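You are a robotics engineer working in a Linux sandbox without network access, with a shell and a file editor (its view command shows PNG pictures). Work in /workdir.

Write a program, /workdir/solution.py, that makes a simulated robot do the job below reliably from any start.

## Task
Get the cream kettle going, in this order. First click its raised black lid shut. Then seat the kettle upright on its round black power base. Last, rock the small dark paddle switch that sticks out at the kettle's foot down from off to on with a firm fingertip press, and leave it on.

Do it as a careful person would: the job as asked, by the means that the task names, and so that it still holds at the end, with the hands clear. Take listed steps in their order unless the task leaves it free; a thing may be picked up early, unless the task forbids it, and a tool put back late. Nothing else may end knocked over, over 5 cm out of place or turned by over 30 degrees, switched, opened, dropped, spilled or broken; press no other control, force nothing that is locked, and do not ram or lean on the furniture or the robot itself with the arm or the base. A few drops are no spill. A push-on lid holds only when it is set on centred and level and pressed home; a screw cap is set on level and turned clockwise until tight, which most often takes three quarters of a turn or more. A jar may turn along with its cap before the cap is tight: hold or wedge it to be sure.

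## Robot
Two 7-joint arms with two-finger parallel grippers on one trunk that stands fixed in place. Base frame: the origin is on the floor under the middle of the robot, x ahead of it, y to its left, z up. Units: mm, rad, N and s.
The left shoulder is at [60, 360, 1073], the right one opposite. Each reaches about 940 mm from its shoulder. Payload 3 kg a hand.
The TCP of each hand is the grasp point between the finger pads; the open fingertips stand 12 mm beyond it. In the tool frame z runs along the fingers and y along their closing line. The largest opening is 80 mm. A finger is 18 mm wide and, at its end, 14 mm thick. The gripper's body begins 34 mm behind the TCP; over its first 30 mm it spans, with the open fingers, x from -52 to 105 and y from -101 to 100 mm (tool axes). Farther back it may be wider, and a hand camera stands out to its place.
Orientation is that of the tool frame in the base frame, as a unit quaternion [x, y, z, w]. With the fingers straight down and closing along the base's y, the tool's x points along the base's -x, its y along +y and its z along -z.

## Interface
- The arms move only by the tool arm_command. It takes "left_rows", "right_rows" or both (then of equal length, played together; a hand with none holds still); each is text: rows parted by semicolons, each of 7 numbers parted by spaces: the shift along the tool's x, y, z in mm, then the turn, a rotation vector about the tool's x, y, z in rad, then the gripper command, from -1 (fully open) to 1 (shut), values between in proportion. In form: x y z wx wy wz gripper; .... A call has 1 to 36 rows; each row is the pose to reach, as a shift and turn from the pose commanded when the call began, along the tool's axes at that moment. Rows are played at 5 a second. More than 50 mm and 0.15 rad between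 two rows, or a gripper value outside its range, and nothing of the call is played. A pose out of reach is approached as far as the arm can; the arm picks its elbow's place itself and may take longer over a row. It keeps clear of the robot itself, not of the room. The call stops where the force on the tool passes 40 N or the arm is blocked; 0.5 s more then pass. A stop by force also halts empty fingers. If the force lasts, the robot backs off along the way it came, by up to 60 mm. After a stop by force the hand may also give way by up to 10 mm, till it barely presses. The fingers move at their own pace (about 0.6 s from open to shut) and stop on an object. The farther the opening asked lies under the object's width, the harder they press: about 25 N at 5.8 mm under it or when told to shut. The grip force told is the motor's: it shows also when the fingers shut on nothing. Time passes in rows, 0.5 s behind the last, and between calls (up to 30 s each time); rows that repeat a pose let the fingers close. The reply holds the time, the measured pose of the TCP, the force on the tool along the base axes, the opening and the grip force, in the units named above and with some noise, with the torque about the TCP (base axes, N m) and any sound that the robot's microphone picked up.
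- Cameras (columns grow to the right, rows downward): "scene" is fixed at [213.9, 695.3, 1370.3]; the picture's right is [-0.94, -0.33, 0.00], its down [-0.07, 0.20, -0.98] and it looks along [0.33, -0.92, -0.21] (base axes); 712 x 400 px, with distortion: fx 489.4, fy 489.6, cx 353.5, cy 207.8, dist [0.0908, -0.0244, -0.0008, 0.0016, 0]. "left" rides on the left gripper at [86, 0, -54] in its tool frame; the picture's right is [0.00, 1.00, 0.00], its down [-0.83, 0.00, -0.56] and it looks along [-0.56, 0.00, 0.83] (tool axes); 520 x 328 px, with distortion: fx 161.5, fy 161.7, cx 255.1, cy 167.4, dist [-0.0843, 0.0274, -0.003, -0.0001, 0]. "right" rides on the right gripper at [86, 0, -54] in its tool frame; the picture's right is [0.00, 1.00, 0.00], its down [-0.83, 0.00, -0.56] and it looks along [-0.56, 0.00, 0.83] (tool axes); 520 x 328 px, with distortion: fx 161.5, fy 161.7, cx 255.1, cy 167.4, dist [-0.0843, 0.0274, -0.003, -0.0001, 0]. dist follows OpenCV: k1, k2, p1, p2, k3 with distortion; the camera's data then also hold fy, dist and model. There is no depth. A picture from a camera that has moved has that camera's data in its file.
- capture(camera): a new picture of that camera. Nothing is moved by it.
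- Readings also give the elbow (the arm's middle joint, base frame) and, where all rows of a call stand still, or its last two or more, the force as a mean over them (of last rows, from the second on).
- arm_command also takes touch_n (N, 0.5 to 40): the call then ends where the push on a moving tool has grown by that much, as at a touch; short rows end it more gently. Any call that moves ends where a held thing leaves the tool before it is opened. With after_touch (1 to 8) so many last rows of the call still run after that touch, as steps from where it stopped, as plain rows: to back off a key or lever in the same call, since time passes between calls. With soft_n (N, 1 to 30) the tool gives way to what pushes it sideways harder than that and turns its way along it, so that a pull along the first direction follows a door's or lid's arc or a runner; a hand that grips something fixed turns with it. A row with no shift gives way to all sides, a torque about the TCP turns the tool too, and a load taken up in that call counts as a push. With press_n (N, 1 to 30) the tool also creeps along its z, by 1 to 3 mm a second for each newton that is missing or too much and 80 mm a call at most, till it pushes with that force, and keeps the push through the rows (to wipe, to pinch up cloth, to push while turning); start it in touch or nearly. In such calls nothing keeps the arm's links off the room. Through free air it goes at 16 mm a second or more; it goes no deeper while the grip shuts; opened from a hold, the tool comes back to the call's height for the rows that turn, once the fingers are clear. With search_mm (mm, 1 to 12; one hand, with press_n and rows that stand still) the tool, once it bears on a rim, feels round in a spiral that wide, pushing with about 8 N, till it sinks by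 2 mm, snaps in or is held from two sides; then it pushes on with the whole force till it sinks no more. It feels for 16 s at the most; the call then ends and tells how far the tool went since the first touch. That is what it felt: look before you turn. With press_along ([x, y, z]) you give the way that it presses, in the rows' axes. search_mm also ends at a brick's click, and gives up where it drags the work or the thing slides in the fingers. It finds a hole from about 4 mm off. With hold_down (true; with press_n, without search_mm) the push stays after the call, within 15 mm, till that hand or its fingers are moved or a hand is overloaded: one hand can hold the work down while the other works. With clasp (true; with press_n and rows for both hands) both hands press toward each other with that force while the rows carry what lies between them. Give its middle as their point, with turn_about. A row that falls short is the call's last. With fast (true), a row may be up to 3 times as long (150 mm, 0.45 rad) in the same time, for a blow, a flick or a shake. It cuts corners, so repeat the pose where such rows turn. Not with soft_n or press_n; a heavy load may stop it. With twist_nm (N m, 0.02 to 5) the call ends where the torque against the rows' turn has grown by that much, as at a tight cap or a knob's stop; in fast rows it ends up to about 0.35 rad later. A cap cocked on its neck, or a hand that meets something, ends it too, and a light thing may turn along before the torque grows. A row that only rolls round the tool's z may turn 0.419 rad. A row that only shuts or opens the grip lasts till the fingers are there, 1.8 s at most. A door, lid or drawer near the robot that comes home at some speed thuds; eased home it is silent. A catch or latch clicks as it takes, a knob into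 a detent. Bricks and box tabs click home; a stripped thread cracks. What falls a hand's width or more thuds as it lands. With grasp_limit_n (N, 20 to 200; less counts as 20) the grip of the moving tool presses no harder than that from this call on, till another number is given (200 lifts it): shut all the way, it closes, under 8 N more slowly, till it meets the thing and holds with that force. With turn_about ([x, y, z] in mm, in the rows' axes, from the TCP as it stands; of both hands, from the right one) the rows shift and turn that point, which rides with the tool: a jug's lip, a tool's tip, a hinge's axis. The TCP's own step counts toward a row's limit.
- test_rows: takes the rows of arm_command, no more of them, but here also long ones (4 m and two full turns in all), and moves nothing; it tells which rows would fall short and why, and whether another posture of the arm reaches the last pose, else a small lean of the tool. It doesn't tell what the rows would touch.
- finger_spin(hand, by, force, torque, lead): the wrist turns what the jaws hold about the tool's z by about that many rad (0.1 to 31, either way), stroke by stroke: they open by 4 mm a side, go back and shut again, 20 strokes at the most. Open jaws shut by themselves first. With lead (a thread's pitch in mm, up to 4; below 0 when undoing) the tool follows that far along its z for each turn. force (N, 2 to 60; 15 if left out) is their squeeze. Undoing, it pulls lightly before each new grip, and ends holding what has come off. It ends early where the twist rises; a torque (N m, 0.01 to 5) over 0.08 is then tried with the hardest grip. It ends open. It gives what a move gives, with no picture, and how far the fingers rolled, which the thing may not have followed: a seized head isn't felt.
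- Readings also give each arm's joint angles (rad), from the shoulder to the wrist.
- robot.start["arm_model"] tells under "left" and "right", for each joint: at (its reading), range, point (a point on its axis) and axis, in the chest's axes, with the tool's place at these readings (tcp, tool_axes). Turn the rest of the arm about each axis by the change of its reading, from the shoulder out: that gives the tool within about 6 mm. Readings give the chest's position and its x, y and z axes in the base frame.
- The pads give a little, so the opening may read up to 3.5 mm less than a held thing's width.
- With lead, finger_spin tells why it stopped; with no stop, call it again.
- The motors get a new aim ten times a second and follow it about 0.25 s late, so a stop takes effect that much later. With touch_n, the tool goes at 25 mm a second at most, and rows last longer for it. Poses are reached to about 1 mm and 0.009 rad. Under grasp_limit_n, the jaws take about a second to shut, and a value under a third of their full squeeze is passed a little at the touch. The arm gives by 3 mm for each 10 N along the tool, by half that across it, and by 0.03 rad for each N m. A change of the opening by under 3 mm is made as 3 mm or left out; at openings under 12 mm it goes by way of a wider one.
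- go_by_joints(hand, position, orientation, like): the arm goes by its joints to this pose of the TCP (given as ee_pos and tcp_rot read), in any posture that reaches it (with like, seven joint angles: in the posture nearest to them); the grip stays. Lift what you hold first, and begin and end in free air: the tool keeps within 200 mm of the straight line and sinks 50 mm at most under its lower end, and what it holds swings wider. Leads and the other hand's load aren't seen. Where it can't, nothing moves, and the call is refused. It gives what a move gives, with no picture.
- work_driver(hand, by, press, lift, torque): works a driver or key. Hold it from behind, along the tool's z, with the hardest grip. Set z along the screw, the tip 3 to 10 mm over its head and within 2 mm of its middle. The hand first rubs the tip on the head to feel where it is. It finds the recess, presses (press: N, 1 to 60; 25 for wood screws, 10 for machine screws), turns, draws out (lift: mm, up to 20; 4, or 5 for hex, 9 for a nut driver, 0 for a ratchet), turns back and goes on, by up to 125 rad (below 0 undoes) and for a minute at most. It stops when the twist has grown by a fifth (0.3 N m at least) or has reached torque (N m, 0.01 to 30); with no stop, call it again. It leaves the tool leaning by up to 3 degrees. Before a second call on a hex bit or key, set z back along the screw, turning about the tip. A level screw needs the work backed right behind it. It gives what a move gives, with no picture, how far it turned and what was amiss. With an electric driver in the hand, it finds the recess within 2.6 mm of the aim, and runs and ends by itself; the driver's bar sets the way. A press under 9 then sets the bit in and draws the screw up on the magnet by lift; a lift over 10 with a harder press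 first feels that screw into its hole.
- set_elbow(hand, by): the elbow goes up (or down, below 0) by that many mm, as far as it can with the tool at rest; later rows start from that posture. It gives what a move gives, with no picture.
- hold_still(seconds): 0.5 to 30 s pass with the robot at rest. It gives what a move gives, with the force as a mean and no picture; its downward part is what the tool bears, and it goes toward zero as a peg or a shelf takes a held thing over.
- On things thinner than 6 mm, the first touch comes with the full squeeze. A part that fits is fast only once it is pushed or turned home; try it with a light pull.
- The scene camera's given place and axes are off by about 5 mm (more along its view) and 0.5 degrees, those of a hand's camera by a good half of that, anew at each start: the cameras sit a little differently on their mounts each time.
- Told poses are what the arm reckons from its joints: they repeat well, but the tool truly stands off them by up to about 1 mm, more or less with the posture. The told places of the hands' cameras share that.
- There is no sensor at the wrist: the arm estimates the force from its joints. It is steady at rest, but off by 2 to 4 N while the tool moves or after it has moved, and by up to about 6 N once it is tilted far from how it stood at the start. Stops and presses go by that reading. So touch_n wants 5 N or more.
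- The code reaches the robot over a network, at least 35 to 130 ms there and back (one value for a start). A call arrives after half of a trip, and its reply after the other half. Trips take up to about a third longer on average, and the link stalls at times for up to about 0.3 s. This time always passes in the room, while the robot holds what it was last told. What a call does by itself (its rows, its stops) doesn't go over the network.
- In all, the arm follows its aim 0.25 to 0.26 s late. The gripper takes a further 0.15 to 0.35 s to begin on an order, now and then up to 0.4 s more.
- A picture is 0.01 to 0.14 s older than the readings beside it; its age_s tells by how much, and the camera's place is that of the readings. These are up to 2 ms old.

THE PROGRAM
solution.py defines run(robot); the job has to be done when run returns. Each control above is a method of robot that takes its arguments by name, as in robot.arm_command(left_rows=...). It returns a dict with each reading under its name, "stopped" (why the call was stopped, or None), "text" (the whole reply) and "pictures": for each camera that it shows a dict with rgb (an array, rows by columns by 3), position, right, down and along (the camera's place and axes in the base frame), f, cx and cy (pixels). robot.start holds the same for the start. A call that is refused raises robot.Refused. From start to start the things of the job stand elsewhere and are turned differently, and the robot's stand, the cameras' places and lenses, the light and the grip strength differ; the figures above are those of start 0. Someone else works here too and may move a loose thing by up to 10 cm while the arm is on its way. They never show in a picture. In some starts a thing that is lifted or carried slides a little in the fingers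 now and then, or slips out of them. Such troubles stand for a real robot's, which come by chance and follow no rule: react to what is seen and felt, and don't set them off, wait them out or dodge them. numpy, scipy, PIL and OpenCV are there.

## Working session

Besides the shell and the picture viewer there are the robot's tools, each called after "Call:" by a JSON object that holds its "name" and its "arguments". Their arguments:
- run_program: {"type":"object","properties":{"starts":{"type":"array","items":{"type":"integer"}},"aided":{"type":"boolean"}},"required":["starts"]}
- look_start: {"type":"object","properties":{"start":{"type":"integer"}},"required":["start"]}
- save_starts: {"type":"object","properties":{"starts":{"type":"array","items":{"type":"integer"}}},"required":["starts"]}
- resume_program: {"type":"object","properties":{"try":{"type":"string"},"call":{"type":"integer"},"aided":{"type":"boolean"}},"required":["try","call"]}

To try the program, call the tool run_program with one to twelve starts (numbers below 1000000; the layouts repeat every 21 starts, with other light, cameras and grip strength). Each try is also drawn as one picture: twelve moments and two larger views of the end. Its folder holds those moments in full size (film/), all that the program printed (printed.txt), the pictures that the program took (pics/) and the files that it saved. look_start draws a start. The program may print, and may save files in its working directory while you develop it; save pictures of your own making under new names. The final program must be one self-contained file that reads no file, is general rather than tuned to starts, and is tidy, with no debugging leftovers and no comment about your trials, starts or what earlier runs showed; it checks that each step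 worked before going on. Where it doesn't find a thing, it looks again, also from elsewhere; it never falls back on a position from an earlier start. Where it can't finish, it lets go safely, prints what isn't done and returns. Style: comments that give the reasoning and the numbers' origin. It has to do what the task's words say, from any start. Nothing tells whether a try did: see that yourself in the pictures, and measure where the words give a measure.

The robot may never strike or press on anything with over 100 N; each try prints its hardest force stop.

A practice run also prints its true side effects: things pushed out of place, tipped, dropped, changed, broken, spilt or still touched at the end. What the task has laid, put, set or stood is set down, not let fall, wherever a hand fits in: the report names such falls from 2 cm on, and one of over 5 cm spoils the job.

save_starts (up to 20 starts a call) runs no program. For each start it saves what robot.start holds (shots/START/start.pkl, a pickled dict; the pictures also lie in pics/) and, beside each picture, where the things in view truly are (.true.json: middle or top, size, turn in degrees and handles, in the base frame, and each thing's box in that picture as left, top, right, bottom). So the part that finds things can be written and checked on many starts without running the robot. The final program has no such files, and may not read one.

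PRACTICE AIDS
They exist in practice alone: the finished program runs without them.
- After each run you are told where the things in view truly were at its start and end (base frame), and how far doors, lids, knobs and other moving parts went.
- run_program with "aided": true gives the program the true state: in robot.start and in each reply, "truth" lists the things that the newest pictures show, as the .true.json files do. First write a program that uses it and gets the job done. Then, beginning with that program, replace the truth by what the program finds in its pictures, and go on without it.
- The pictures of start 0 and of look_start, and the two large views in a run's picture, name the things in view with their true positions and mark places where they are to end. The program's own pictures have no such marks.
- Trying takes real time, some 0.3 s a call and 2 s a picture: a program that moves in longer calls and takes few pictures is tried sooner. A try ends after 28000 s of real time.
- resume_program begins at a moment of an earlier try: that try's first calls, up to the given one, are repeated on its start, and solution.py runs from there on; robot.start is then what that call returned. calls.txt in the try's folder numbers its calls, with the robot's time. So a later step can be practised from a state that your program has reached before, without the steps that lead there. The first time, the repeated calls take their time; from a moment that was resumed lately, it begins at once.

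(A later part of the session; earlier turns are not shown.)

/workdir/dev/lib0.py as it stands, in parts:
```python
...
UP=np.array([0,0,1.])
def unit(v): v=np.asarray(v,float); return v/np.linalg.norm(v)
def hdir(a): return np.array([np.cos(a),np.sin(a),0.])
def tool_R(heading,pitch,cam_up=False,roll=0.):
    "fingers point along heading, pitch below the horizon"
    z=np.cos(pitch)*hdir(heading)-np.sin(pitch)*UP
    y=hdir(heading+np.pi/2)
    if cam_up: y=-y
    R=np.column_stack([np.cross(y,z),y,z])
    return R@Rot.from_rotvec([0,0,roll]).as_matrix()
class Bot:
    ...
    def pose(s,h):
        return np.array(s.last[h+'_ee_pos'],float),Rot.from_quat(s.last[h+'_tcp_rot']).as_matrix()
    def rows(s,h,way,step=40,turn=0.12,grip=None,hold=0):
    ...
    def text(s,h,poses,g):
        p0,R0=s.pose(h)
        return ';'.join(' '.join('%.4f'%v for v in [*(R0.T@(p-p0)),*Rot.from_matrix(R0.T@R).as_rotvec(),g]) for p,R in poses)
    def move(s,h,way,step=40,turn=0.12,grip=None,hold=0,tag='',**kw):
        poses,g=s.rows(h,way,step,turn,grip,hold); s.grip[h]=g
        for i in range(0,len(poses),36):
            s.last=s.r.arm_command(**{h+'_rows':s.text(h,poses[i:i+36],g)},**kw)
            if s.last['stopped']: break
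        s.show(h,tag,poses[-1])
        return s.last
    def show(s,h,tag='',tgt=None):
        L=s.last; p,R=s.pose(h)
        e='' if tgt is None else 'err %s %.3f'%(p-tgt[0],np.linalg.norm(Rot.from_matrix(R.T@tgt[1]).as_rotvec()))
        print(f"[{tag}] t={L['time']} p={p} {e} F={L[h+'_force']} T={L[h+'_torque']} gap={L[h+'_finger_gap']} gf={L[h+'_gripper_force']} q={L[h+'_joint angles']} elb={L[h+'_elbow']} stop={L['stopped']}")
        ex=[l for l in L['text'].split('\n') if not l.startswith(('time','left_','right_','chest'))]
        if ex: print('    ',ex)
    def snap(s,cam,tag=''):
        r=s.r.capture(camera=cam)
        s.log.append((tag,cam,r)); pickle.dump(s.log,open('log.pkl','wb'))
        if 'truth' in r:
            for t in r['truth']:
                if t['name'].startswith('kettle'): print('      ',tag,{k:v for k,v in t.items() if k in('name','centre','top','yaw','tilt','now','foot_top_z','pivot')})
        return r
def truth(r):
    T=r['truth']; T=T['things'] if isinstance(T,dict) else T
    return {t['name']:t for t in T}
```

View /workdir/runs/003_start11/film.png

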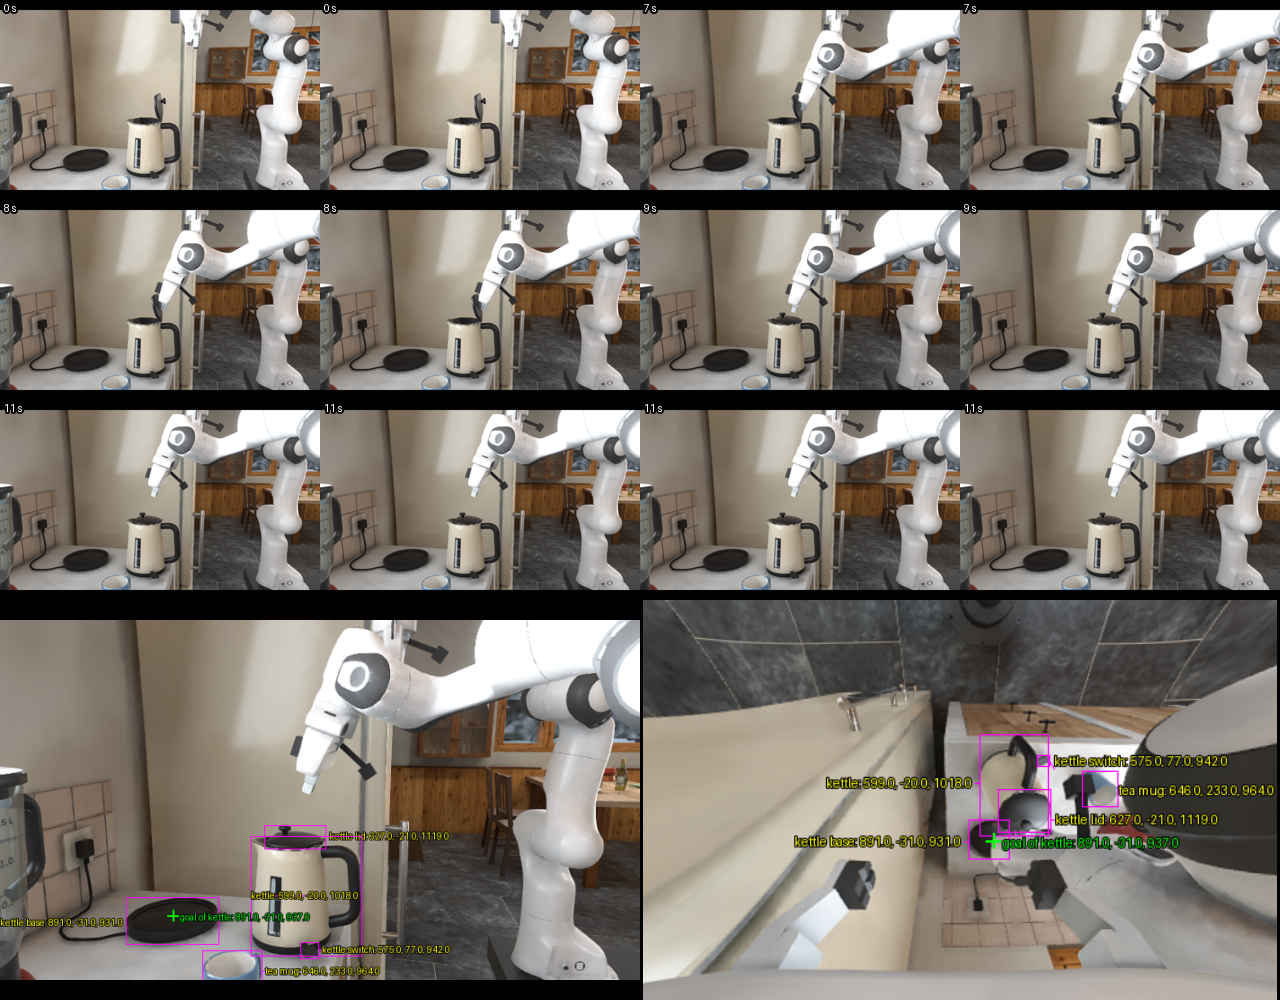

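```bash
cd /workdir; cat > dev/e2.py <<'E'
def run(robot):
    b=Bot(robot); h='left'; b.grip[h]=1
    hd=0; fw=hdir(hd); c=np.array([630.5,-20,920.])
    b.move('right',[([300,-300,1420],None)],tag='park')
    b.move(h,[(c-fw*150+UP*300,tool_R(hd,np.pi/2))],grip=-1,tag='above')
    b.snap('left','above')
    R=tool_R(hd,np.radians(90))
    g=c-fw*88+UP*180
    b.move(h,[(g+UP*50,R)],tag='pre'); b.snap('left','pre')
    b.move(h,[(g,R)],step=15,tag='at'); b.snap('left','at'); b.snap('scene','at')
    b.move(h,[(g,R)],grip=1,hold=4,tag='grip')
    b.move(h,[(g+UP*12,R)],step=4,hold=3,tag='lift12'); b.snap('scene','lift')
    b.move(h,[(g+UP*35,R)],step=5,hold=3,tag='lift35'); b.snap('scene','lift');b.snap('left','lift')
    b.last=robot.hold_still(seconds=5); b.show(h,'hold'); b.snap('scene','lift')
    b.move(h,[(g,R)],step=5,hold=3,tag='down')
    b.move(h,[(g,R)],grip=-1,hold=4,tag='open'); b.snap('scene','open')
E
sed -i "s/if t\['name'\].startswith('kettle'): print/if t['name'] in ('kettle',): print/" dev/lib0.py
cat dev/lib0.py dev/e2.py > solution.py
```

```text
(no output)
```

Call:
{"name": "resume_program", "arguments": {"try": "003_start11", "call": 9, "aided": true}}

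```text
start 11: the program ran to its end; ended at 33 s after 19 calls; force stops 0; side effects: none; picture: runs/004_start11/film.png
truly, at the start (base frame, mm): kettle lid middle [577.0, -21.0, 1176.0], turned to 81.8 degrees (shut 0.0, open 82.0); kettle middle [599.0, -20.0, 1018.0], turned -180.0 degrees; kettle base top [891.0, -31.0, 937.0], turned 138.0 degrees; kettle switch middle [575.0, 77.0, 942.0], turned to 0.0 degrees (shut 0.0, open 14.0)
truly, at the end (base frame, mm): kettle lid middle [625.0, -21.0, 1119.0], turned to -0.0 degrees (shut 0.0, open 82.0); kettle middle [597.0, -21.0, 1018.0], turned 180.0 degrees; kettle base top [891.0, -31.0, 937.0], turned 138.0 degrees; kettle switch middle [573.0, 76.0, 942.0], turned to 0.0 degrees (shut 0.0, open 14.0); tea mug middle [646.0, 233.0, 964.0], turned -105.0 degrees; kettle base middle [891.0, -31.0, 931.0], turned -22.0 degrees; fridge door middle [491.0, -619.0, 1262.0], turned to 0.0 degrees (shut 0.0, open 112.0); candle drawer middle [741.0, 133.0, 732.0], slid to 0.0 (shut 0.0, open 457.0)
truly, parts that move: kettle lid turns from 0 (shut) to 82 (open) degrees: 81.8 at the start, -0 to 81.8 on the way, -0 at the end; kettle switch turns from 0 (shut) to 14 (open) degrees: 0 at the start, 0 to 0 on the way, 0 at the end; fridge door turns from 0 (shut) to 112 (open) degrees: 0 at the start, 0 to 0 on the way, 0 at the end; candle drawer slides from 0 (shut) to 457 (open) mm: 0 at the start, 0 to 0 on the way, 0 at the end
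 of: [4.363, -1.396]"]
       at {'name': 'kettle', 'centre': [599.0, -20.0, 1018.0], 'yaw': -180.0, 'tilt': 0, 'foot_top_z': [920.0, 1116.0]}
       at {'name': 'kettle', 'centre': [599.0, -20.0, 1018.0], 'yaw': -180.0, 'tilt': 0, 'foot_top_z': [920.0, 1116.0]}
[grip] t=18.0 p=[ 542.5  -20.1 1100.4] err [ 0.  -0.1  0.4] 0.008 F=[-1.1, 1.1, 3.1] T=[0.07, 0.16, 0.0] gap=23.8 gf=23.8 q=[0.452, 0.187, 0.23, 1.758, -0.038, 1.203, 0.689] elb=[175.9, 283.0, 1368.9] stop=None
     ["left joints allow a turn about the tool's z of: [4.363, -1.396]"]
[lift12] t=19.8 p=[ 543.5  -20.3 1107.9] err [ 1.  -0.3 -4.1] 0.004 F=[1.2, 0.0, -11.0] T=[-0.12, 0.26, -0.1] gap=23.8 gf=24.6 q=[0.454, 0.185, 0.23, 1.74, -0.044, 1.22, 0.693] elb=[175.0, 283.1, 1369.0] stop=None
     ["left joints allow a turn about the tool's z of: [4.363, -1.396]"]
       lift {'name': 'kettle', 'centre': [596.0, -20.0, 1023.0], 'yaw': 180.0, 'tilt': 3, 'foot_top_z': [919.0, 1126.0]}
[lift35] t=23.0 p=[ 542.2  -20.2 1138.2] err [-0.3 -0.2  3.2] 0.007 F=[0.7, -0.2, -12.4] T=[-0.12, 0.34, -0.11] gap=23.9 gf=24.5 q=[0.456, 0.171, 0.232, 1.679, -0.042, 1.295, 0.703] elb=[170.9, 284.1, 1371.0] stop=None
     ["left joints allow a turn about the tool's z of: [4.363, -1.396]"]
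       lift {'name': 'kettle', 'centre': [574.0, -20.0, 1043.0], 'yaw': -180.0, 'tilt': 16, 'foot_top_z': [919.0, 1167.0]}
       lift {'name': 'kettle', 'centre': [574.0, -20.0, 1043.0], 'yaw': -180.0, 'tilt': 16, 'foot_top_z': [919.0, 1167.0]}
[hold] t=28.8 p=[ 542.2  -20.2 1138.2]  F=[0.7, -0.3, -12.2] T=[-0.13, 0.31, -0.11] gap=23.9 gf=24.0 q=[0.456, 0.171, 0.232, 1.681, -0.044, 1.295, 0.703] elb=[170.9, 284.1, 1371.0] stop=None
       lift {'name': 'kettle', 'centre': [574.0, -20.0, 1043.0], 'yaw': -180.0, 'tilt': 16, 'foot_top_z': [919.0, 1167.0]}
[down] t=31.7 p=[ 541.8  -20.1 1104.6] err [-0.7 -0.1  4.6] 0.019 F=[-3.3, 1.4, -3.2] T=[-0.11, -0.27, -0.03] gap=23.8 gf=23.7 q=[0.456, 0.175, 0.232, 1.766, -0.054, 1.192, 0.7] elb=[171.9, 284.0, 1370.0] stop=None
     ["left joints allow a turn about the tool's z of: [4.363, -1.396]"]
[open] t=33.3 p=[ 542.8  -19.5 1096.1] err [ 0.3  0.5 -3.9] 0.020 F=[1.1, -0.8, 1.3] T=[0.1, 0.13, -0.04] gap=80.0 gf=0.0 q=[0.45, 0.197, 0.232, 1.749, -0.037, 1.215, 0.691] elb=[179.0, 282.0, 1366.9] stop=None
     ["left joints allow a turn about the tool's z of: [4.363, -1.396]"]
       open {'name': 'kettle', 'centre': [597.0, -21.0, 1018.0], 'yaw': 180.0, 'tilt': 0, 'foot_top_z': [920.0, 1116.0]}
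```

View /workdir/runs/004_start11/film.png

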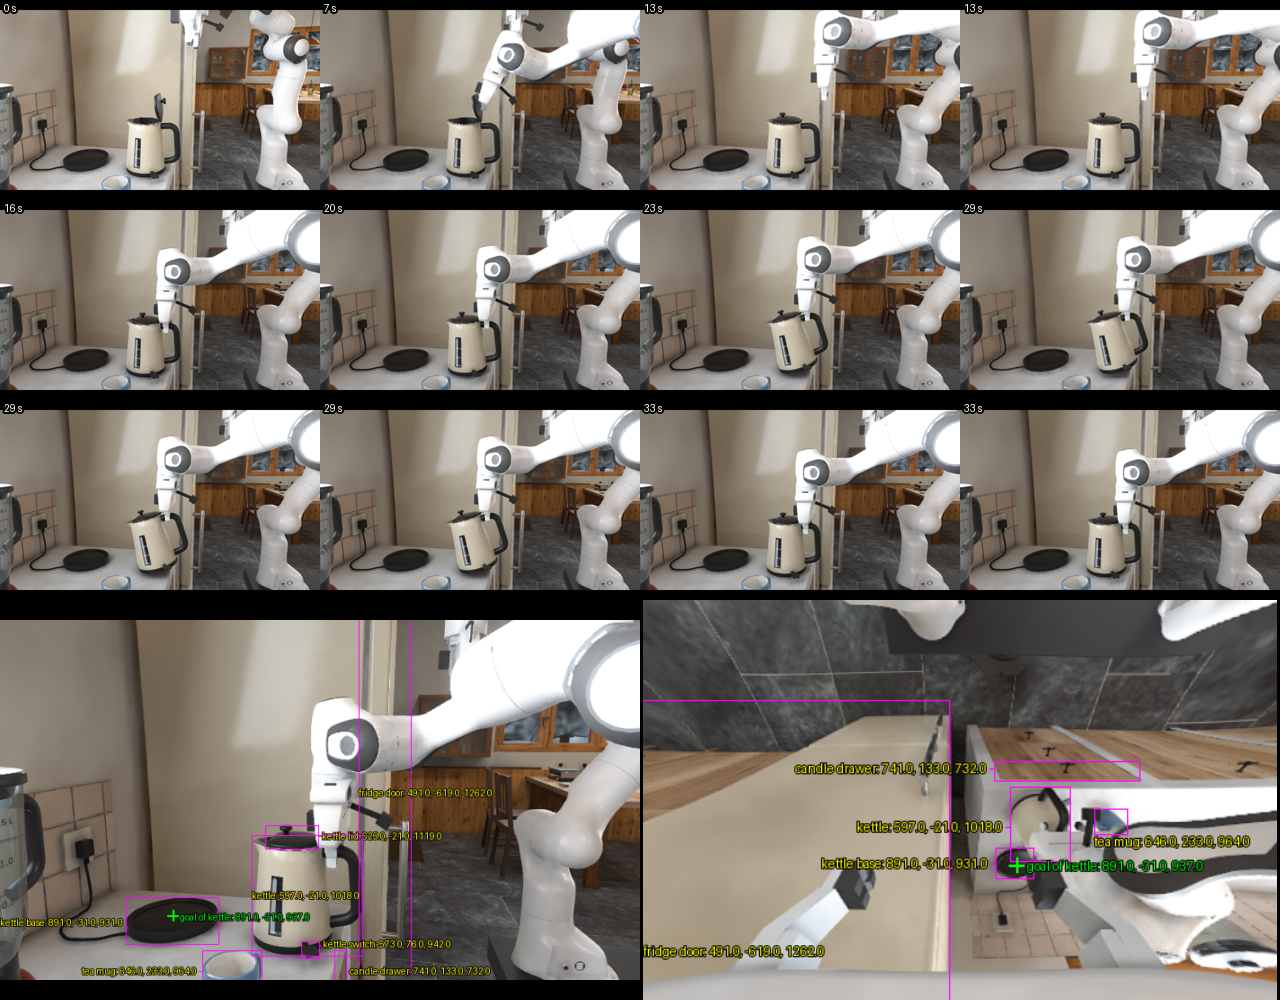

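```bash
cd /workdir; cat runs/004_start11/calls.txt; head -12 runs/004_start11/printed.txt; cat > dev/mont.py <<'E'
import sys,glob,os
from PIL import Image, ImageDraw
def mont(files,out,cols=3,scale=1.0):
    ims=[Image.open(f).convert('RGB') for f in files]
    w=int(max(i.width for i in ims)*scale); h=int(max(i.height for i in ims)*scale)
    M=Image.new('RGB',(w*cols,h*((len(ims)+cols-1)//cols)))
    for k,(i,f) in enumerate(zip(ims,files)):
        s=min(w/i.width,h/i.height); i=i.resize((int(i.width*s),int(i.height*s)),Image.LANCZOS)
        ImageDraw.Draw(i).text((4,4),'/'.join(f.split('/')[-3:]),fill=(255,0,0)); M.paste(i,((k%cols)*w,(k//cols)*h))
    M.save(out)
if __name__=='__main__':
    mont(sys.argv[4:],sys.argv[1],int(sys.argv[2]),float(sys.argv[3]))
E
python3 dev/mont.py m.png 2 1.1 $(ls runs/004_start11/pics/*.png | grep -v 000_)
```

```text
1 2.6 s arm_command
2 2.6 s capture
3 4.6 s arm_command
4 4.7 s capture
5 7.5 s arm_command
6 7.5 s capture
7 9.2 s arm_command
8 9.2 s capture
9 10.4 s arm_command
10 12.0 s arm_command
11 13.2 s arm_command
12 13.3 s capture
13 14.5 s arm_command
14 14.6 s capture
15 16.2 s arm_command
16 16.2 s capture
17 16.4 s capture
18 18.0 s arm_command
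19 19.8 s arm_command
20 19.8 s capture
21 23.0 s arm_command
22 23.1 s capture
23 23.2 s capture
24 28.8 s hold_still
25 28.9 s capture
26 31.7 s arm_command
27 33.3 s arm_command
28 33.4 s capture
[park] t=12.0 p=[ 300.3 -300.5 1418.9] err [ 0.3 -0.5 -1.1] 0.004 F=[2.5, 0.8, 0.7] T=[-0.05, 0.12, 0.08] gap=80.0 gf=0.0 q=[0.187, -0.693, 0.023, 1.761, 0.019, 2.072, 0.213] elb=[-76.0, -383.9, 1368.9] stop=None
     ["right joints allow a turn about the tool's z of: [4.363, -5.76]"]
[above] t=13.2 p=[ 480.2  -20.2 1220.7] err [-0.3 -0.2  0.7] 0.005 F=[1.1, -0.6, 0.8] T=[0.08, 0.18, -0.07] gap=80.0 gf=0.1 q=[0.483, 0.019, 0.257, 1.66, -0.01, 1.466, 0.74] elb=[125.9, 302.1, 1387.0] stop=None
     ["left joints allow a turn about the tool's z of: [4.363, -1.222]"]
       above {'name': 'kettle', 'centre': [599.0, -20.0, 1018.0], 'yaw': -180.0, 'tilt': 0, 'foot_top_z': [920.0, 1116.0]}
[pre] t=14.5 p=[ 541.7  -19.8 1150.2] err [-0.8  0.2  0.2] 0.006 F=[-0.7, -1.8, 2.1] T=[0.13, 0.11, -0.08] gap=80.0 gf=0.0 q=[0.456, 0.173, 0.232, 1.648, -0.037, 1.332, 0.689] elb=[171.0, 284.0, 1371.1] stop=None
     ["left joints allow a turn about the tool's z of: [4.363, -1.396]"]
       pre {'name': 'kettle', 'centre': [599.0, -20.0, 1018.0], 'yaw': -180.0, 'tilt': 0, 'foot_top_z': [920.0, 1116.0]}
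[at] t=16.2 p=[ 542.7  -19.9 1099.7] err [ 0.2  0.1 -0.3] 0.009 F=[0.4, -0.6, 1.3] T=[0.0, 0.12, -0.02] gap=80.0 gf=0.1 q=[0.456, 0.188, 0.23, 1.758, -0.051, 1.203, 0.707] elb=[176.2, 282.2, 1368.1] stop=None
     ["left joints allow a turn about the tool's z of: [4.363, -1.396]"]
       at {'name': 'kettle', 'centre': [599.0, -20.0, 1018.0], 'yaw': -180.0, 'tilt': 0, 'foot_top_z': [920.0, 1116.0]}
       at {'name': 'kettle', 'centre': [599.0, -20.0, 1018.0], 'yaw': -180.0, 'tilt': 0, 'foot_top_z': [920.0, 1116.0]}
```

View /workdir/m.png

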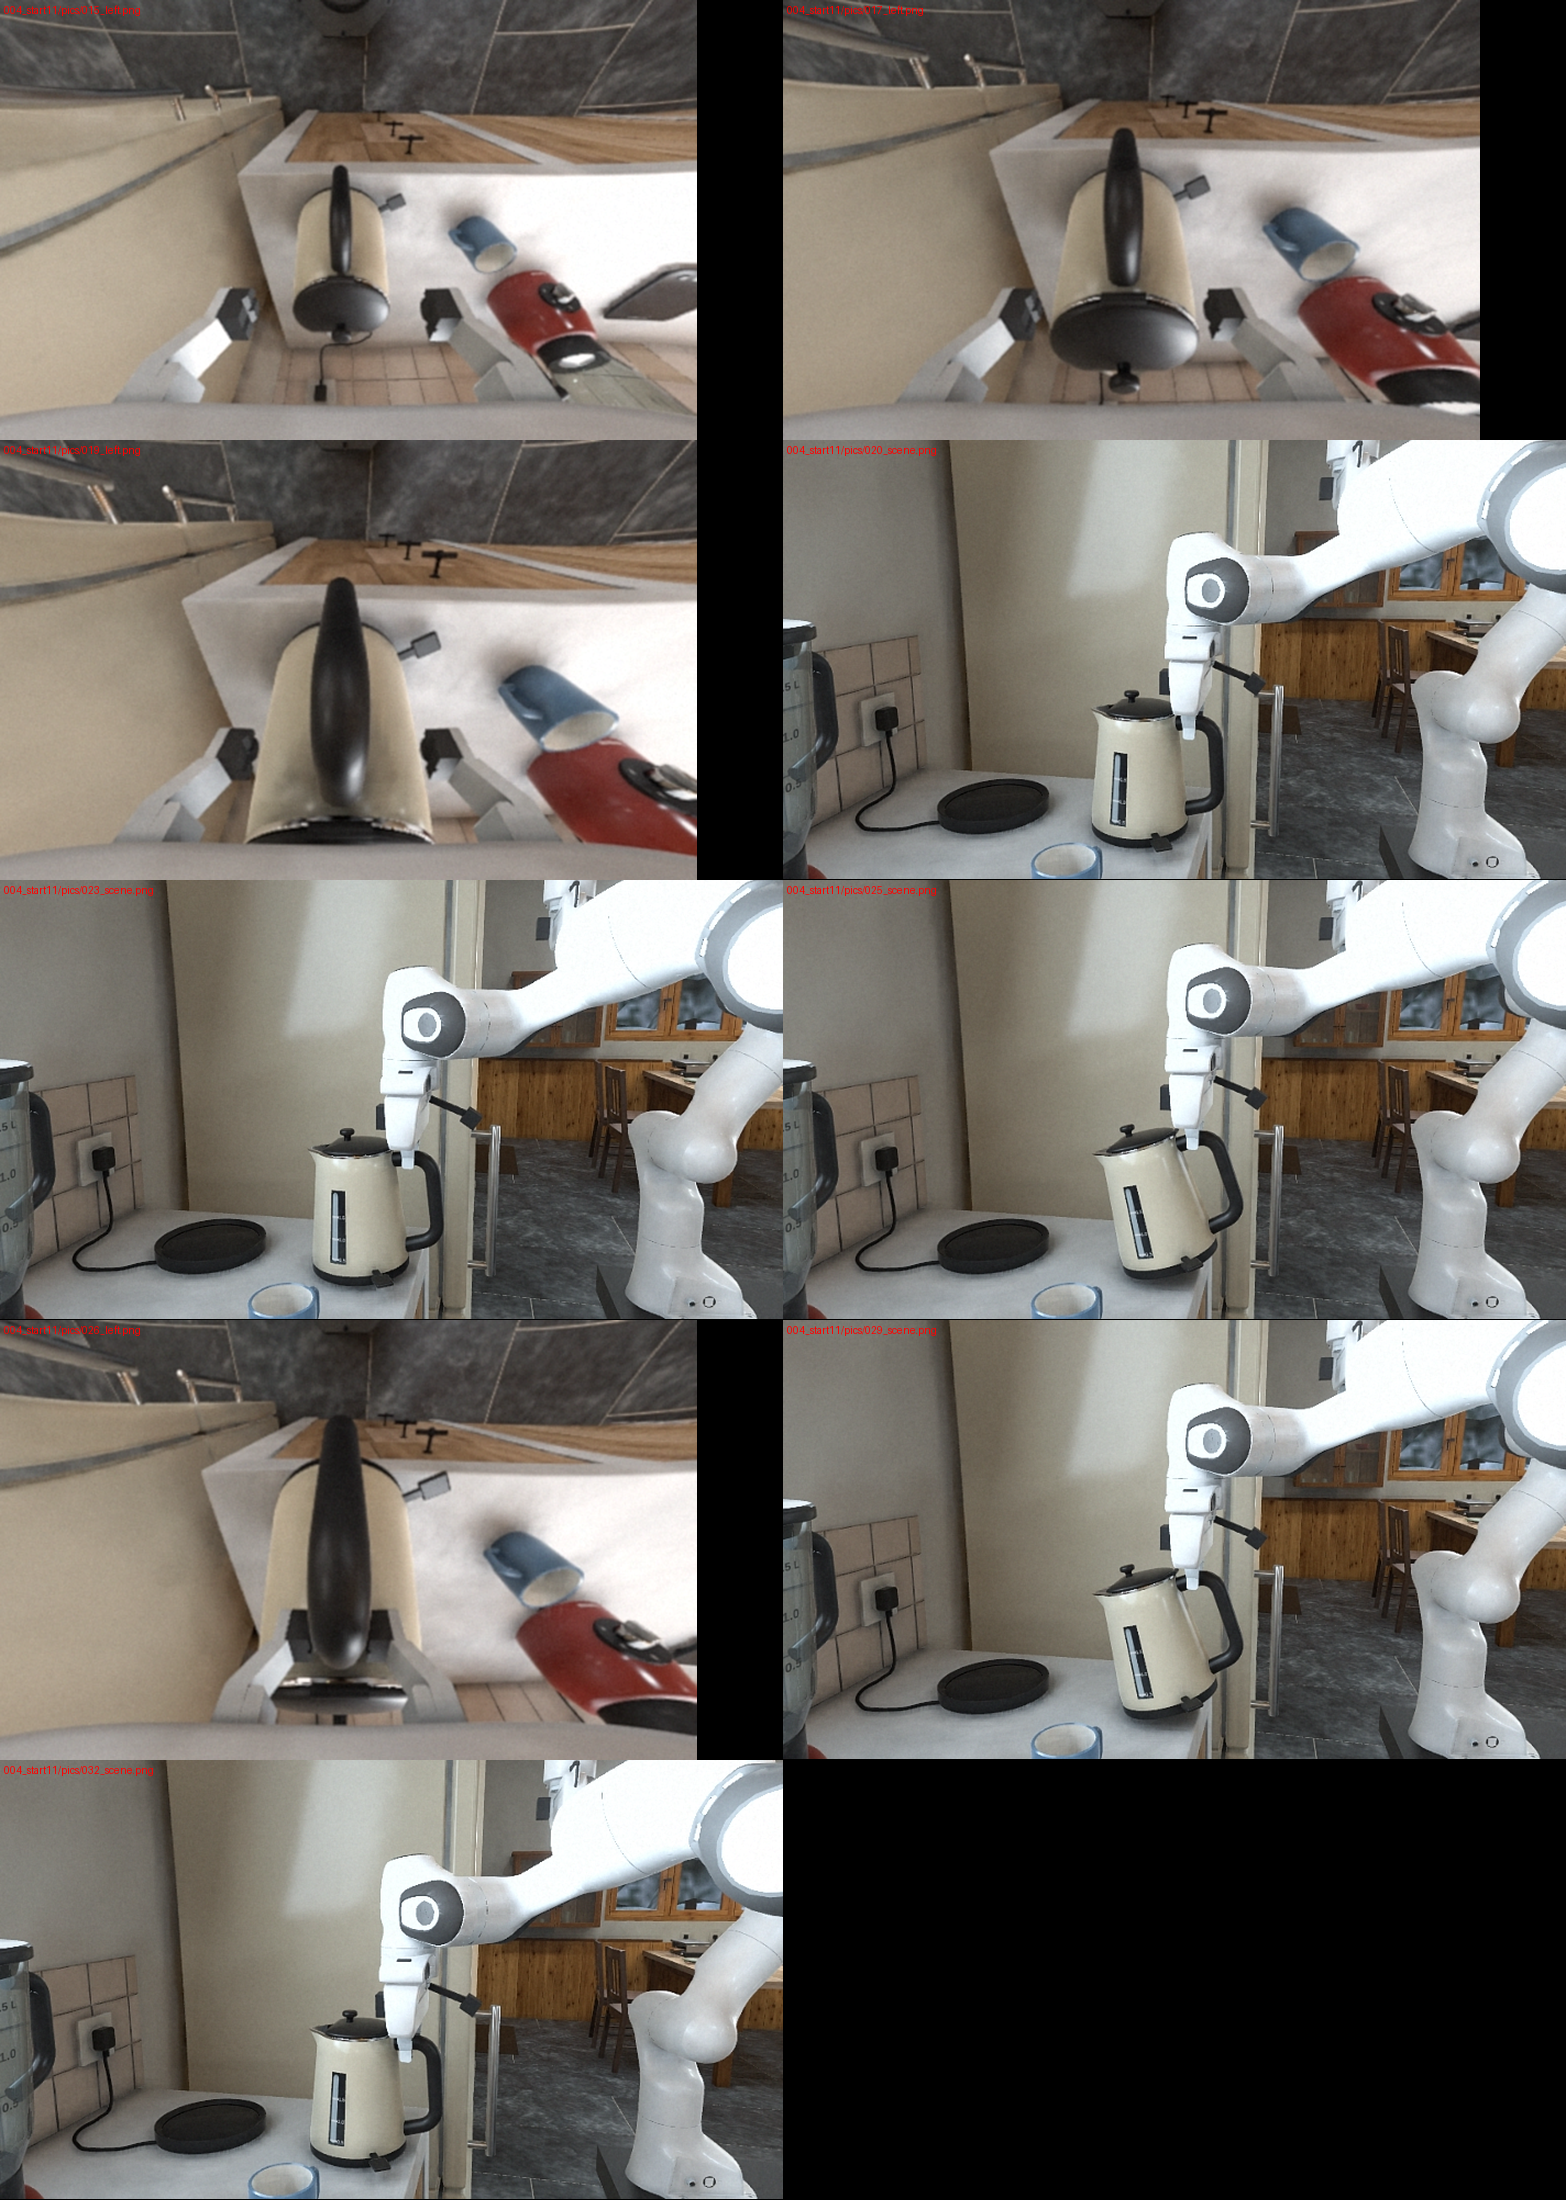

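```bash
cd /workdir; python3 - <<'E'
s=open('dev/lib0.py').read()
s=s.replace("""if not l.startswith(('time','left_','right_','chest'))""","""if not l.startswith(('time','left','right','chest'))""")
s=s.replace(""" q={L[h+'_joint angles']} elb={L[h+'_elbow']} stop""",""" stop""")
s=s.replace("""print('      ',tag,{k:v for k,v in t.items() if k in('name','centre','top','yaw','tilt','now','foot_top_z','pivot')})""","""print('      ',tag,[v for k,v in t.items() if k in('centre','yaw','tilt','foot_top_z')])""")
open('dev/lib0.py','w').write(s)
E
cat > dev/e3.py <<'E'
def run(robot):
    b=Bot(robot); h='left'; b.grip[h]=1
    hd=0; fw=hdir(hd); c=np.array([630.5,-20,920.])
    R=tool_R(hd,np.radians(90))
    g=c-fw*88+UP*180
    b.move(h,[(g+UP*90,R)],step=6,hold=4,tag='lift'); b.snap('scene','lift')
    b.last=robot.hold_still(seconds=3); b.show(h,'hold'); b.snap('scene','lift')
    b.move(h,[(g+UP*130,R)],step=6,hold=4,tag='lift'); b.snap('scene','lift')
E
cat dev/lib0.py dev/e3.py > solution.py
```

```text
(no output)
```

Call:
{"name": "resume_program", "arguments": {"try": "004_start11", "call": 18, "aided": true}}

```text
start 11: the program ran to its end; ended at 29 s after 6 calls; force stops 0; side effects: kettle is still touched; picture: runs/005_start11/film.png
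truly, at the start (base frame, mm): kettle lid middle [577.0, -21.0, 1176.0], turned to 81.8 degrees (shut 0.0, open 82.0); kettle middle [599.0, -20.0, 1018.0], turned -180.0 degrees; kettle base top [891.0, -31.0, 937.0], turned 138.0 degrees; kettle switch middle [575.0, 77.0, 942.0], turned to 0.0 degrees (shut 0.0, open 14.0)
truly, at the end (base frame, mm): kettle lid middle [624.0, -21.0, 1200.0], turned to -0.0 degrees (shut 0.0, open 82.0); kettle middle [548.0, -21.0, 1128.0], turned -180.0 degrees; kettle base top [891.0, -31.0, 937.0], turned 138.0 degrees; kettle switch middle [487.0, 76.0, 1076.0], turned to -0.0 degrees (shut 0.0, open 14.0); tea mug middle [646.0, 233.0, 964.0], turned -105.0 degrees; fridge door middle [491.0, -619.0, 1262.0], turned to 0.0 degrees (shut 0.0, open 112.0)
truly, parts that move: kettle lid turns from 0 (shut) to 82 (open) degrees: 81.8 at the start, -0 to 81.8 on the way, -0 at the end; kettle switch turns from 0 (shut) to 14 (open) degrees: 0 at the start, 0 to 0 on the way, -0 at the end; fridge door turns from 0 (shut) to 112 (open) degrees: 0 at the start, 0 to 0 on the way, 0 at the end; candle drawer slides from 0 (shut) to 457 (open) mm: 0 at the start, 0 to 0 on the way, 0 at the end
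[lift] t=22.4 p=[ 542.9  -19.9 1189. ] err [ 0.4  0.1 -1. ] 0.006 F=[-0.3, -1.4, -13.2] T=[0.07, 0.27, -0.1] gap=23.9 gf=24.3 stop=None
       lift [[551.0, -20.0, 1087.0], 180.0, 30, [947.0, 1227.0]]
[hold] t=26.1 p=[ 542.9  -19.9 1189. ]  F=[-0.3, -1.3, -13.3] T=[0.06, 0.25, -0.09] gap=23.9 gf=24.0 stop=None
       lift [[549.0, -20.0, 1087.0], 180.0, 31, [947.0, 1227.0]]
[lift] t=29.1 p=[ 542.1  -20.7 1229.9] err [-0.4 -0.7 -0.1] 0.004 F=[0.7, -1.2, -12.5] T=[0.13, 0.24, -0.09] gap=23.9 gf=24.0 stop=None
       lift [[548.0, -21.0, 1128.0], -180.0, 31, [987.0, 1269.0]]
```

```bash
cd /workdir; cat > dev/e4.py <<'E'
def run(robot):
    b=Bot(robot); h='left'; b.grip[h]=-1
    hd=0; fw=hdir(hd); c=np.array([630.5,-20,920.])
    print(robot.test_rows(left_rows=b.text(h,b.rows(h,[(c-fw*200+UP*300,tool_R(hd,np.pi/2,roll=1.5)),(c-fw*200+UP*300,tool_R(hd,np.pi/2,roll=3.14))],turn=0.4)[0],-1))['text'])
    b.move(h,[(c-fw*200+UP*300,tool_R(hd,np.pi/2,roll=1.5)),(c-fw*200+UP*300,tool_R(hd,np.pi/2,cam_up=True))],tag='roll'); print(b.last['left_joint angles'])
    R=tool_R(hd,0,cam_up=True)
    g=c-fw*108+UP*125
    b.move(h,[(g-fw*80,R)],tag='pre'); b.snap('left','pre');  print(b.last['left_joint angles'],b.last['left_elbow']); b.snap('scene','pre')
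    b.move(h,[(g+fw*8,R)],step=10,tag='at',touch_n=6); b.snap('left','at'); b.snap('scene','at')
    g,_=b.pose(h)
    b.move(h,[(g,R)],grip=1,hold=4,tag='grip')
    b.move(h,[(g+UP*12,R)],step=4,hold=3,tag='lift12'); b.snap('scene','lift')
    b.move(h,[(g+UP*35,R)],step=5,hold=3,tag='lift35'); b.snap('scene','lift');b.snap('left','lift')
    b.move(h,[(g+UP*60,R)],step=5,hold=3,tag='lift60'); b.snap('scene','lift')
    b.last=robot.hold_still(seconds=5); b.show(h,'hold'); b.snap('scene','lift')
E
cat dev/lib0.py dev/e4.py > solution.py
```

```text
(no output)
```

Call:
{"name": "resume_program", "arguments": {"try": "004_start11", "call": 11, "aided": true}}

```text
start 11: the program ran to its end; ended at 42 s after 18 calls; force stops 1, the hardest at 40 N; side effects: kettle is still touched; picture: runs/006_start11/film.png
truly, at the start (base frame, mm): kettle lid middle [577.0, -21.0, 1176.0], turned to 81.8 degrees (shut 0.0, open 82.0); kettle middle [599.0, -20.0, 1018.0], turned -180.0 degrees; kettle base top [891.0, -31.0, 937.0], turned 138.0 degrees; kettle switch middle [575.0, 77.0, 942.0], turned to 0.0 degrees (shut 0.0, open 14.0)
truly, at the end (base frame, mm): kettle lid middle [628.0, -20.0, 1160.0], turned to -0.0 degrees (shut 0.0, open 82.0); kettle middle [601.0, -19.0, 1059.0], turned -179.0 degrees; kettle base top [891.0, -31.0, 937.0], turned 138.0 degrees; kettle switch middle [576.0, 78.0, 983.0], turned to 0.0 degrees (shut 0.0, open 14.0); tea mug middle [646.0, 233.0, 964.0], turned -105.0 degrees; fridge door middle [491.0, -619.0, 1262.0], turned to 0.0 degrees (shut 0.0, open 112.0); kettle base middle [891.0, -31.0, 931.0], turned -22.0 degrees
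truly, parts that move: kettle lid turns from 0 (shut) to 82 (open) degrees: 81.8 at the start, -0 to 81.8 on the way, -0 at the end; kettle switch turns from 0 (shut) to 14 (open) degrees: 0 at the start, 0 to 0 on the way, 0 at the end; fridge door turns from 0 (shut) to 112 (open) degrees: 0 at the start, 0 to 0 on the way, 0 at the end; candle drawer slides from 0 (shut) to 457 (open) mm: 0 at the start, 0 to 0 on the way, 0 at the end
every row is in reach
[roll] t=19.3 p=[ 430.8  -20.5 1220. ] err [ 0.3 -0.5  0. ] 0.007 F=[-0.7, -0.8, 0.4] T=[-0.01, 0.06, -0.05] gap=80.0 gf=0.1 stop=None
[0.576, -0.098, 0.208, 1.796, 0.028, 1.442, -2.363]
[pre] t=22.7 p=[ 442.7  -19.5 1045.6] err [0.2 0.5 0.6] 0.006 F=[-0.7, -3.0, -0.3] T=[0.11, -0.03, 0.36] gap=80.0 gf=0.1 stop=None
       pre [[599.0, -20.0, 1018.0], -180.0, 0, [920.0, 1116.0]]
[0.339, 0.028, 0.75, 2.51, -1.981, 1.318, -0.565] [106.9, 284.1, 1387.0]
       pre [[599.0, -20.0, 1018.0], -180.0, 0, [920.0, 1116.0]]
[at] t=27.0 p=[ 530.   -20.2 1044.6] err [-0.5 -0.2 -0.4] 0.006 F=[-3.9, -2.5, -2.5] T=[0.14, -0.23, 0.24] gap=80.0 gf=0.1 stop=None
       at [[599.0, -20.0, 1018.0], -180.0, 0, [920.0, 1116.0]]
       at [[599.0, -20.0, 1018.0], -180.0, 0, [920.0, 1116.0]]
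[grip] t=28.6 p=[ 529.7  -20.2 1044.9] err [-0.3  0.   0.3] 0.004 F=[1.0, -2.0, -0.4] T=[0.03, -0.04, 0.16] gap=0.0 gf=18.9 stop=stopped in row 5 (left hand): the force on the tool passed its limit at 40 N (the readings are from after the stop); the commanded pose is now the measured one
     ['stops so far: 1, the hardest at 40 N', 'stopped in row 5 (left hand): the force on the tool passed its limit at 40 N (the readings are from after the stop); the commanded pose is now the measured one']
[lift12] t=30.4 p=[ 529.4  -20.4 1056.4] err [-0.6 -0.2 -0.2] 0.005 F=[-0.7, -3.1, 0.4] T=[-0.01, -0.05, 0.22] gap=0.0 gf=18.9 stop=None
     ['stops so far: 1, the hardest at 40 N']
       lift [[602.0, -20.0, 1018.0], -180.0, 0, [920.0, 1116.0]]
[lift35] t=32.8 p=[ 529.8  -20.2 1076.8] err [-0.2  0.  -2.8] 0.034 F=[0.2, -1.9, -15.4] T=[0.15, 0.95, 0.21] gap=0.0 gf=19.4 stop=None
     ['stops so far: 1, the hardest at 40 N']
       lift [[598.0, -19.0, 1023.0], -179.0, 3, [920.0, 1127.0]]
       lift [[598.0, -19.0, 1023.0], -179.0, 3, [920.0, 1127.0]]
[lift60] t=36.1 p=[ 529.1  -20.6 1107.3] err [-0.9 -0.4  2.7] 0.028 F=[-1.3, -3.2, -14.8] T=[0.15, 1.05, 0.39] gap=0.0 gf=19.1 stop=None
     ['stops so far: 1, the hardest at 40 N']
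       lift [[601.0, -19.0, 1058.0], -179.0, 1, [959.0, 1158.0]]
[hold] t=41.8 p=[ 529.   -19.9 1107.8]  F=[-0.9, -2.4, -14.8] T=[0.15, 1.14, 0.26] gap=0.0 gf=19.1 stop=None
     ['stops so far: 1, the hardest at 40 N']
       lift [[601.0, -19.0, 1059.0], -179.0, 1, [959.0, 1158.0]]
```

```bash
cd /workdir; cat runs/006_start11/calls.txt | tail -19 | tr '\n' ';'; ls runs/006_start11/pics/*.png; python3 - <<'E'
from PIL import Image
import glob
fs=sorted(glob.glob('runs/006_start11/pics/*.png'))
L=[f for f in fs if 'left' in f and '000' not in f]; S=[f for f in fs if 'scene' in f and '000' not in f]
M=Image.new('RGB',(1560,328+600))
for i,f in enumerate(L[:3]): M.paste(Image.open(f),(i*520,0))
for i,f in enumerate([S[1],S[-1]]): M.paste(Image.open(f).crop((260,180,520,380)).resize((780,600),Image.LANCZOS),(i*780,328))
M.save('m.png')
E
```

```text
11 13.2 s arm_command;12 13.3 s test_rows;13 19.3 s arm_command;14 22.7 s arm_command;15 22.8 s capture;16 22.9 s capture;17 27.0 s arm_command;18 27.1 s capture;19 27.2 s capture;20 28.6 s arm_command;21 30.4 s arm_command;22 30.5 s capture;23 32.8 s arm_command;24 32.8 s capture;25 33.0 s capture;26 36.1 s arm_command;27 36.2 s capture;28 41.8 s hold_still;29 41.9 s capture;runs/006_start11/pics/019_left.png
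runs/006_start11/pics/020_scene.png
runs/006_start11/pics/022_left.png
runs/006_start11/pics/023_scene.png
runs/006_start11/pics/026_scene.png
runs/006_start11/pics/028_scene.png
runs/006_start11/pics/029_left.png
runs/006_start11/pics/031_scene.png
runs/006_start11/pics/034_scene.png
```

View /workdir/m.png

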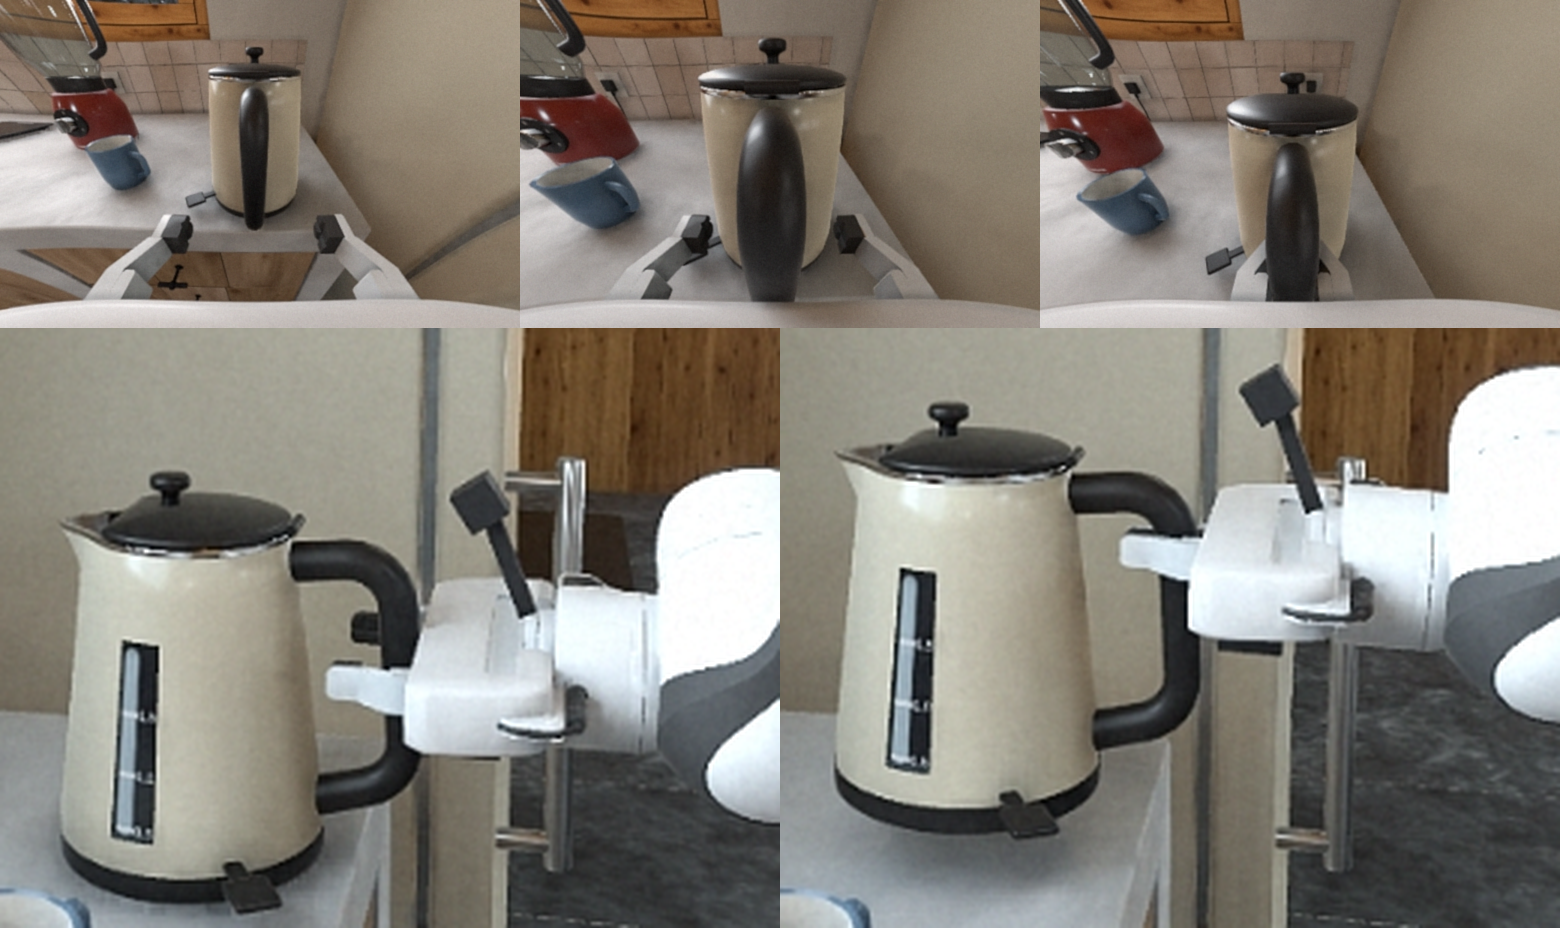

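```bash
cd /workdir; python3 - <<'E'
import pickle,numpy as np
from scipy.spatial.transform import Rotation as Rot
np.set_printoptions(precision=3,suppress=True,linewidth=170)
for s in [0,1,2,5,6,11,27]:
    st=pickle.load(open(f'shots/{s}/start.pkl','rb'))
    for h in ['left','right']:
        p=st['pictures'][h]; R=Rot.from_quat(st[h+'_tcp_rot']).as_matrix()
        print(s,h,R.T@(p['position']-st[h+'_ee_pos']),R.T@p['along'],p['f'],p['fy'],p['cx'],p['cy'],p['dist'],p['rgb'].shape,p['model'])
    p=st['pictures']['scene']; print('   ',p['f'],p['dist'],p['rgb'].shape, p['rgb'].dtype)
E
cat > dev/e5.py <<'E'
def aim(cam,target,cam_up):
    d=unit(np.asarray(target,float)-cam); hd=np.arctan2(d[1],d[0]); el=np.arcsin(-d[2])
    return hd,el
def view(cam,hd,pitch,cam_up):
    R=tool_R(hd,pitch,cam_up); return np.asarray(cam,float)-R@np.array([86,0,-54.]),R
def run(robot):
    b=Bot(robot); T=truth(robot.start); h='left'; Q=[]
    k=T['kettle']; fw=-hdir(np.radians(k['yaw'])); hd=np.arctan2(fw[1],fw[0]); lf=hdir(hd+np.pi/2)
    c=np.array(k['centre'])+31.5*fw; c[2]=920
    B=np.array(T['kettle base']['top']); d=np.radians
    def go(way,tag,cam=True,**kw):
        b.move(h,way,tag=tag,**kw); print('   q',b.last[h+'_joint angles'],b.last[h+'_elbow'])
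        if cam: b.snap(h,tag); b.log[-1][2]['state']={k:v for k,v in b.last.items() if k!='pictures'}; pickle.dump(b.log,open('log.pkl','wb'))
    b.move('right',[([250,-330,1400],None)],tag='park')
    go([(c+lf*170+UP*380-fw*30,tool_R(hd-d(20),d(80)))],'a')
    go([(B+UP*260-fw*70+lf*60,tool_R(hd-d(20),d(50)))],'b')
    go([(B+UP*130-fw*60+lf*40,tool_R(hd-d(20),d(50)))],'c')
    go([(B+UP*260-fw*70+lf*60,tool_R(hd-d(20),d(50))),(c+lf*170+UP*300-fw*30,tool_R(hd-d(20),d(80)))],'d')
    go([(c+lf*150+UP*190-fw*90,tool_R(hd-d(60),d(70)))],'e')
    go([(c+lf*110+UP*120-fw*130,tool_R(hd-d(50),d(75)))],'f')
    go([(c+lf*110+UP*200-fw*200,tool_R(hd,d(90))),(c+UP*300-fw*200,tool_R(hd,d(90),roll=1.5)),(c+UP*300-fw*200,tool_R(hd,d(90),True)),(c+UP*250-fw*170,tool_R(hd,d(20),True))],'g')
    go([(c+UP*140-fw*190,tool_R(hd,0,True))],'h')
    go([(c+UP*140-fw*170+lf*110,tool_R(hd-d(35),0,True))],'i')
    go([(c+UP*170-fw*100+lf*170,tool_R(hd-d(60),0,True))],'j')
    go([(c+UP*140-fw*230+lf*110,tool_R(hd-d(35),0,True)),(c+UP*140-fw*200,tool_R(hd,0,True)),(c+UP*140-fw*190-lf*70,tool_R(hd+d(25),0,True))],'k')
    go([(c+UP*90-fw*190,tool_R(hd,0,True))],'l')
    b.snap('scene','end')
E
cat dev/lib0.py dev/e5.py > solution.py
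```

```text
0 left [ 86.1  -0.4 -53.8] [-0.563 -0.     0.826] 161.5 161.7 255.1 167.4 [-0.084  0.027 -0.003 -0.     0.   ] (328, 520, 3) radial
0 right [ 85.9   0.4 -54.6] [-0.564 -0.     0.826] 161.5 161.7 255.1 167.4 [-0.084  0.027 -0.003 -0.     0.   ] (328, 520, 3) radial
    489.4 [ 0.091 -0.024 -0.001  0.002  0.   ] (400, 712, 3) uint8
1 left [ 86.208  -0.6   -53.928] [-0.564  0.     0.826] 161.5 161.7 255.1 167.4 [-0.084  0.027 -0.003 -0.     0.   ] (328, 520, 3) radial
1 right [ 85.9   0.  -55.3] [-0.563  0.     0.827] 161.5 161.7 255.1 167.4 [-0.084  0.027 -0.003 -0.     0.   ] (328, 520, 3) radial
    513.3 [ 0.091 -0.024 -0.001  0.002  0.   ] (400, 712, 3) uint8
2 left [ 85.3  -0.3 -54. ] [-0.563 -0.001  0.826] 161.5 161.7 255.1 167.4 [-0.084  0.027 -0.003 -0.     0.   ] (328, 520, 3) radial
2 right [ 86.09    0.1   -55.172] [-0.562 -0.     0.827] 161.5 161.7 255.1 167.4 [-0.084  0.027 -0.003 -0.     0.   ] (328, 520, 3) radial
    542.1 [ 0.091 -0.024 -0.001  0.002  0.   ] (400, 712, 3) uint8
5 left [ 85.807   0.48  -53.928] [-0.564 -0.     0.826] 161.5 161.7 255.1 167.4 [-0.084  0.027 -0.003 -0.     0.   ] (328, 520, 3) radial
5 right [ 86.7   0.  -55.1] [-0.563  0.001  0.826] 161.5 161.7 255.1 167.4 [-0.084  0.027 -0.003 -0.     0.   ] (328, 520, 3) radial
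    542.1 [ 0.091 -0.024 -0.001  0.002  0.   ] (400, 712, 3) uint8
6 left [ 86.    0.3 -54. ] [-0.562  0.     0.827] 161.5 161.7 255.1 167.4 [-0.084  0.027 -0.003 -0.     0.   ] (328, 520, 3) radial
6 right [ 86.4   0.1 -55. ] [-0.562  0.001  0.827] 161.5 161.7 255.1 167.4 [-0.084  0.027 -0.003 -0.     0.   ] (328, 520, 3) radial
    542.1 [ 0.091 -0.024 -0.001  0.002  0.   ] (400, 712, 3) uint8
11 left [ 86.199   0.68  -53.999] [-0.562 -0.001  0.827] 161.5 161.7 255.1 167.4 [-0.084  0.027 -0.003 -0.     0.   ] (328, 520, 3) radial
11 right [ 86.5  -0.2 -55.2] [-0.563  0.     0.827] 161.5 161.7 255.1 167.4 [-0.084  0.027 -0.003 -0.     0.   ] (328, 520, 3) radial
    489.6 [ 0.091 -0.024 -0.001  0.002  0.   ] (400, 712, 3) uint8
27 left [ 85.899   0.464 -54.101] [-0.562  0.     0.827] 161.5 161.7 255.1 167.4 [-0.084  0.027 -0.003 -0.     0.   ] (328, 520, 3) radial
27 right [ 86.711   0.216 -55.027] [-0.563 -0.     0.827] 161.5 161.7 255.1 167.4 [-0.084  0.027 -0.003 -0.     0.   ] (328, 520, 3) radial
    542.1 [ 0.091 -0.024 -0.001  0.002  0.   ] (400, 712, 3) uint8
```

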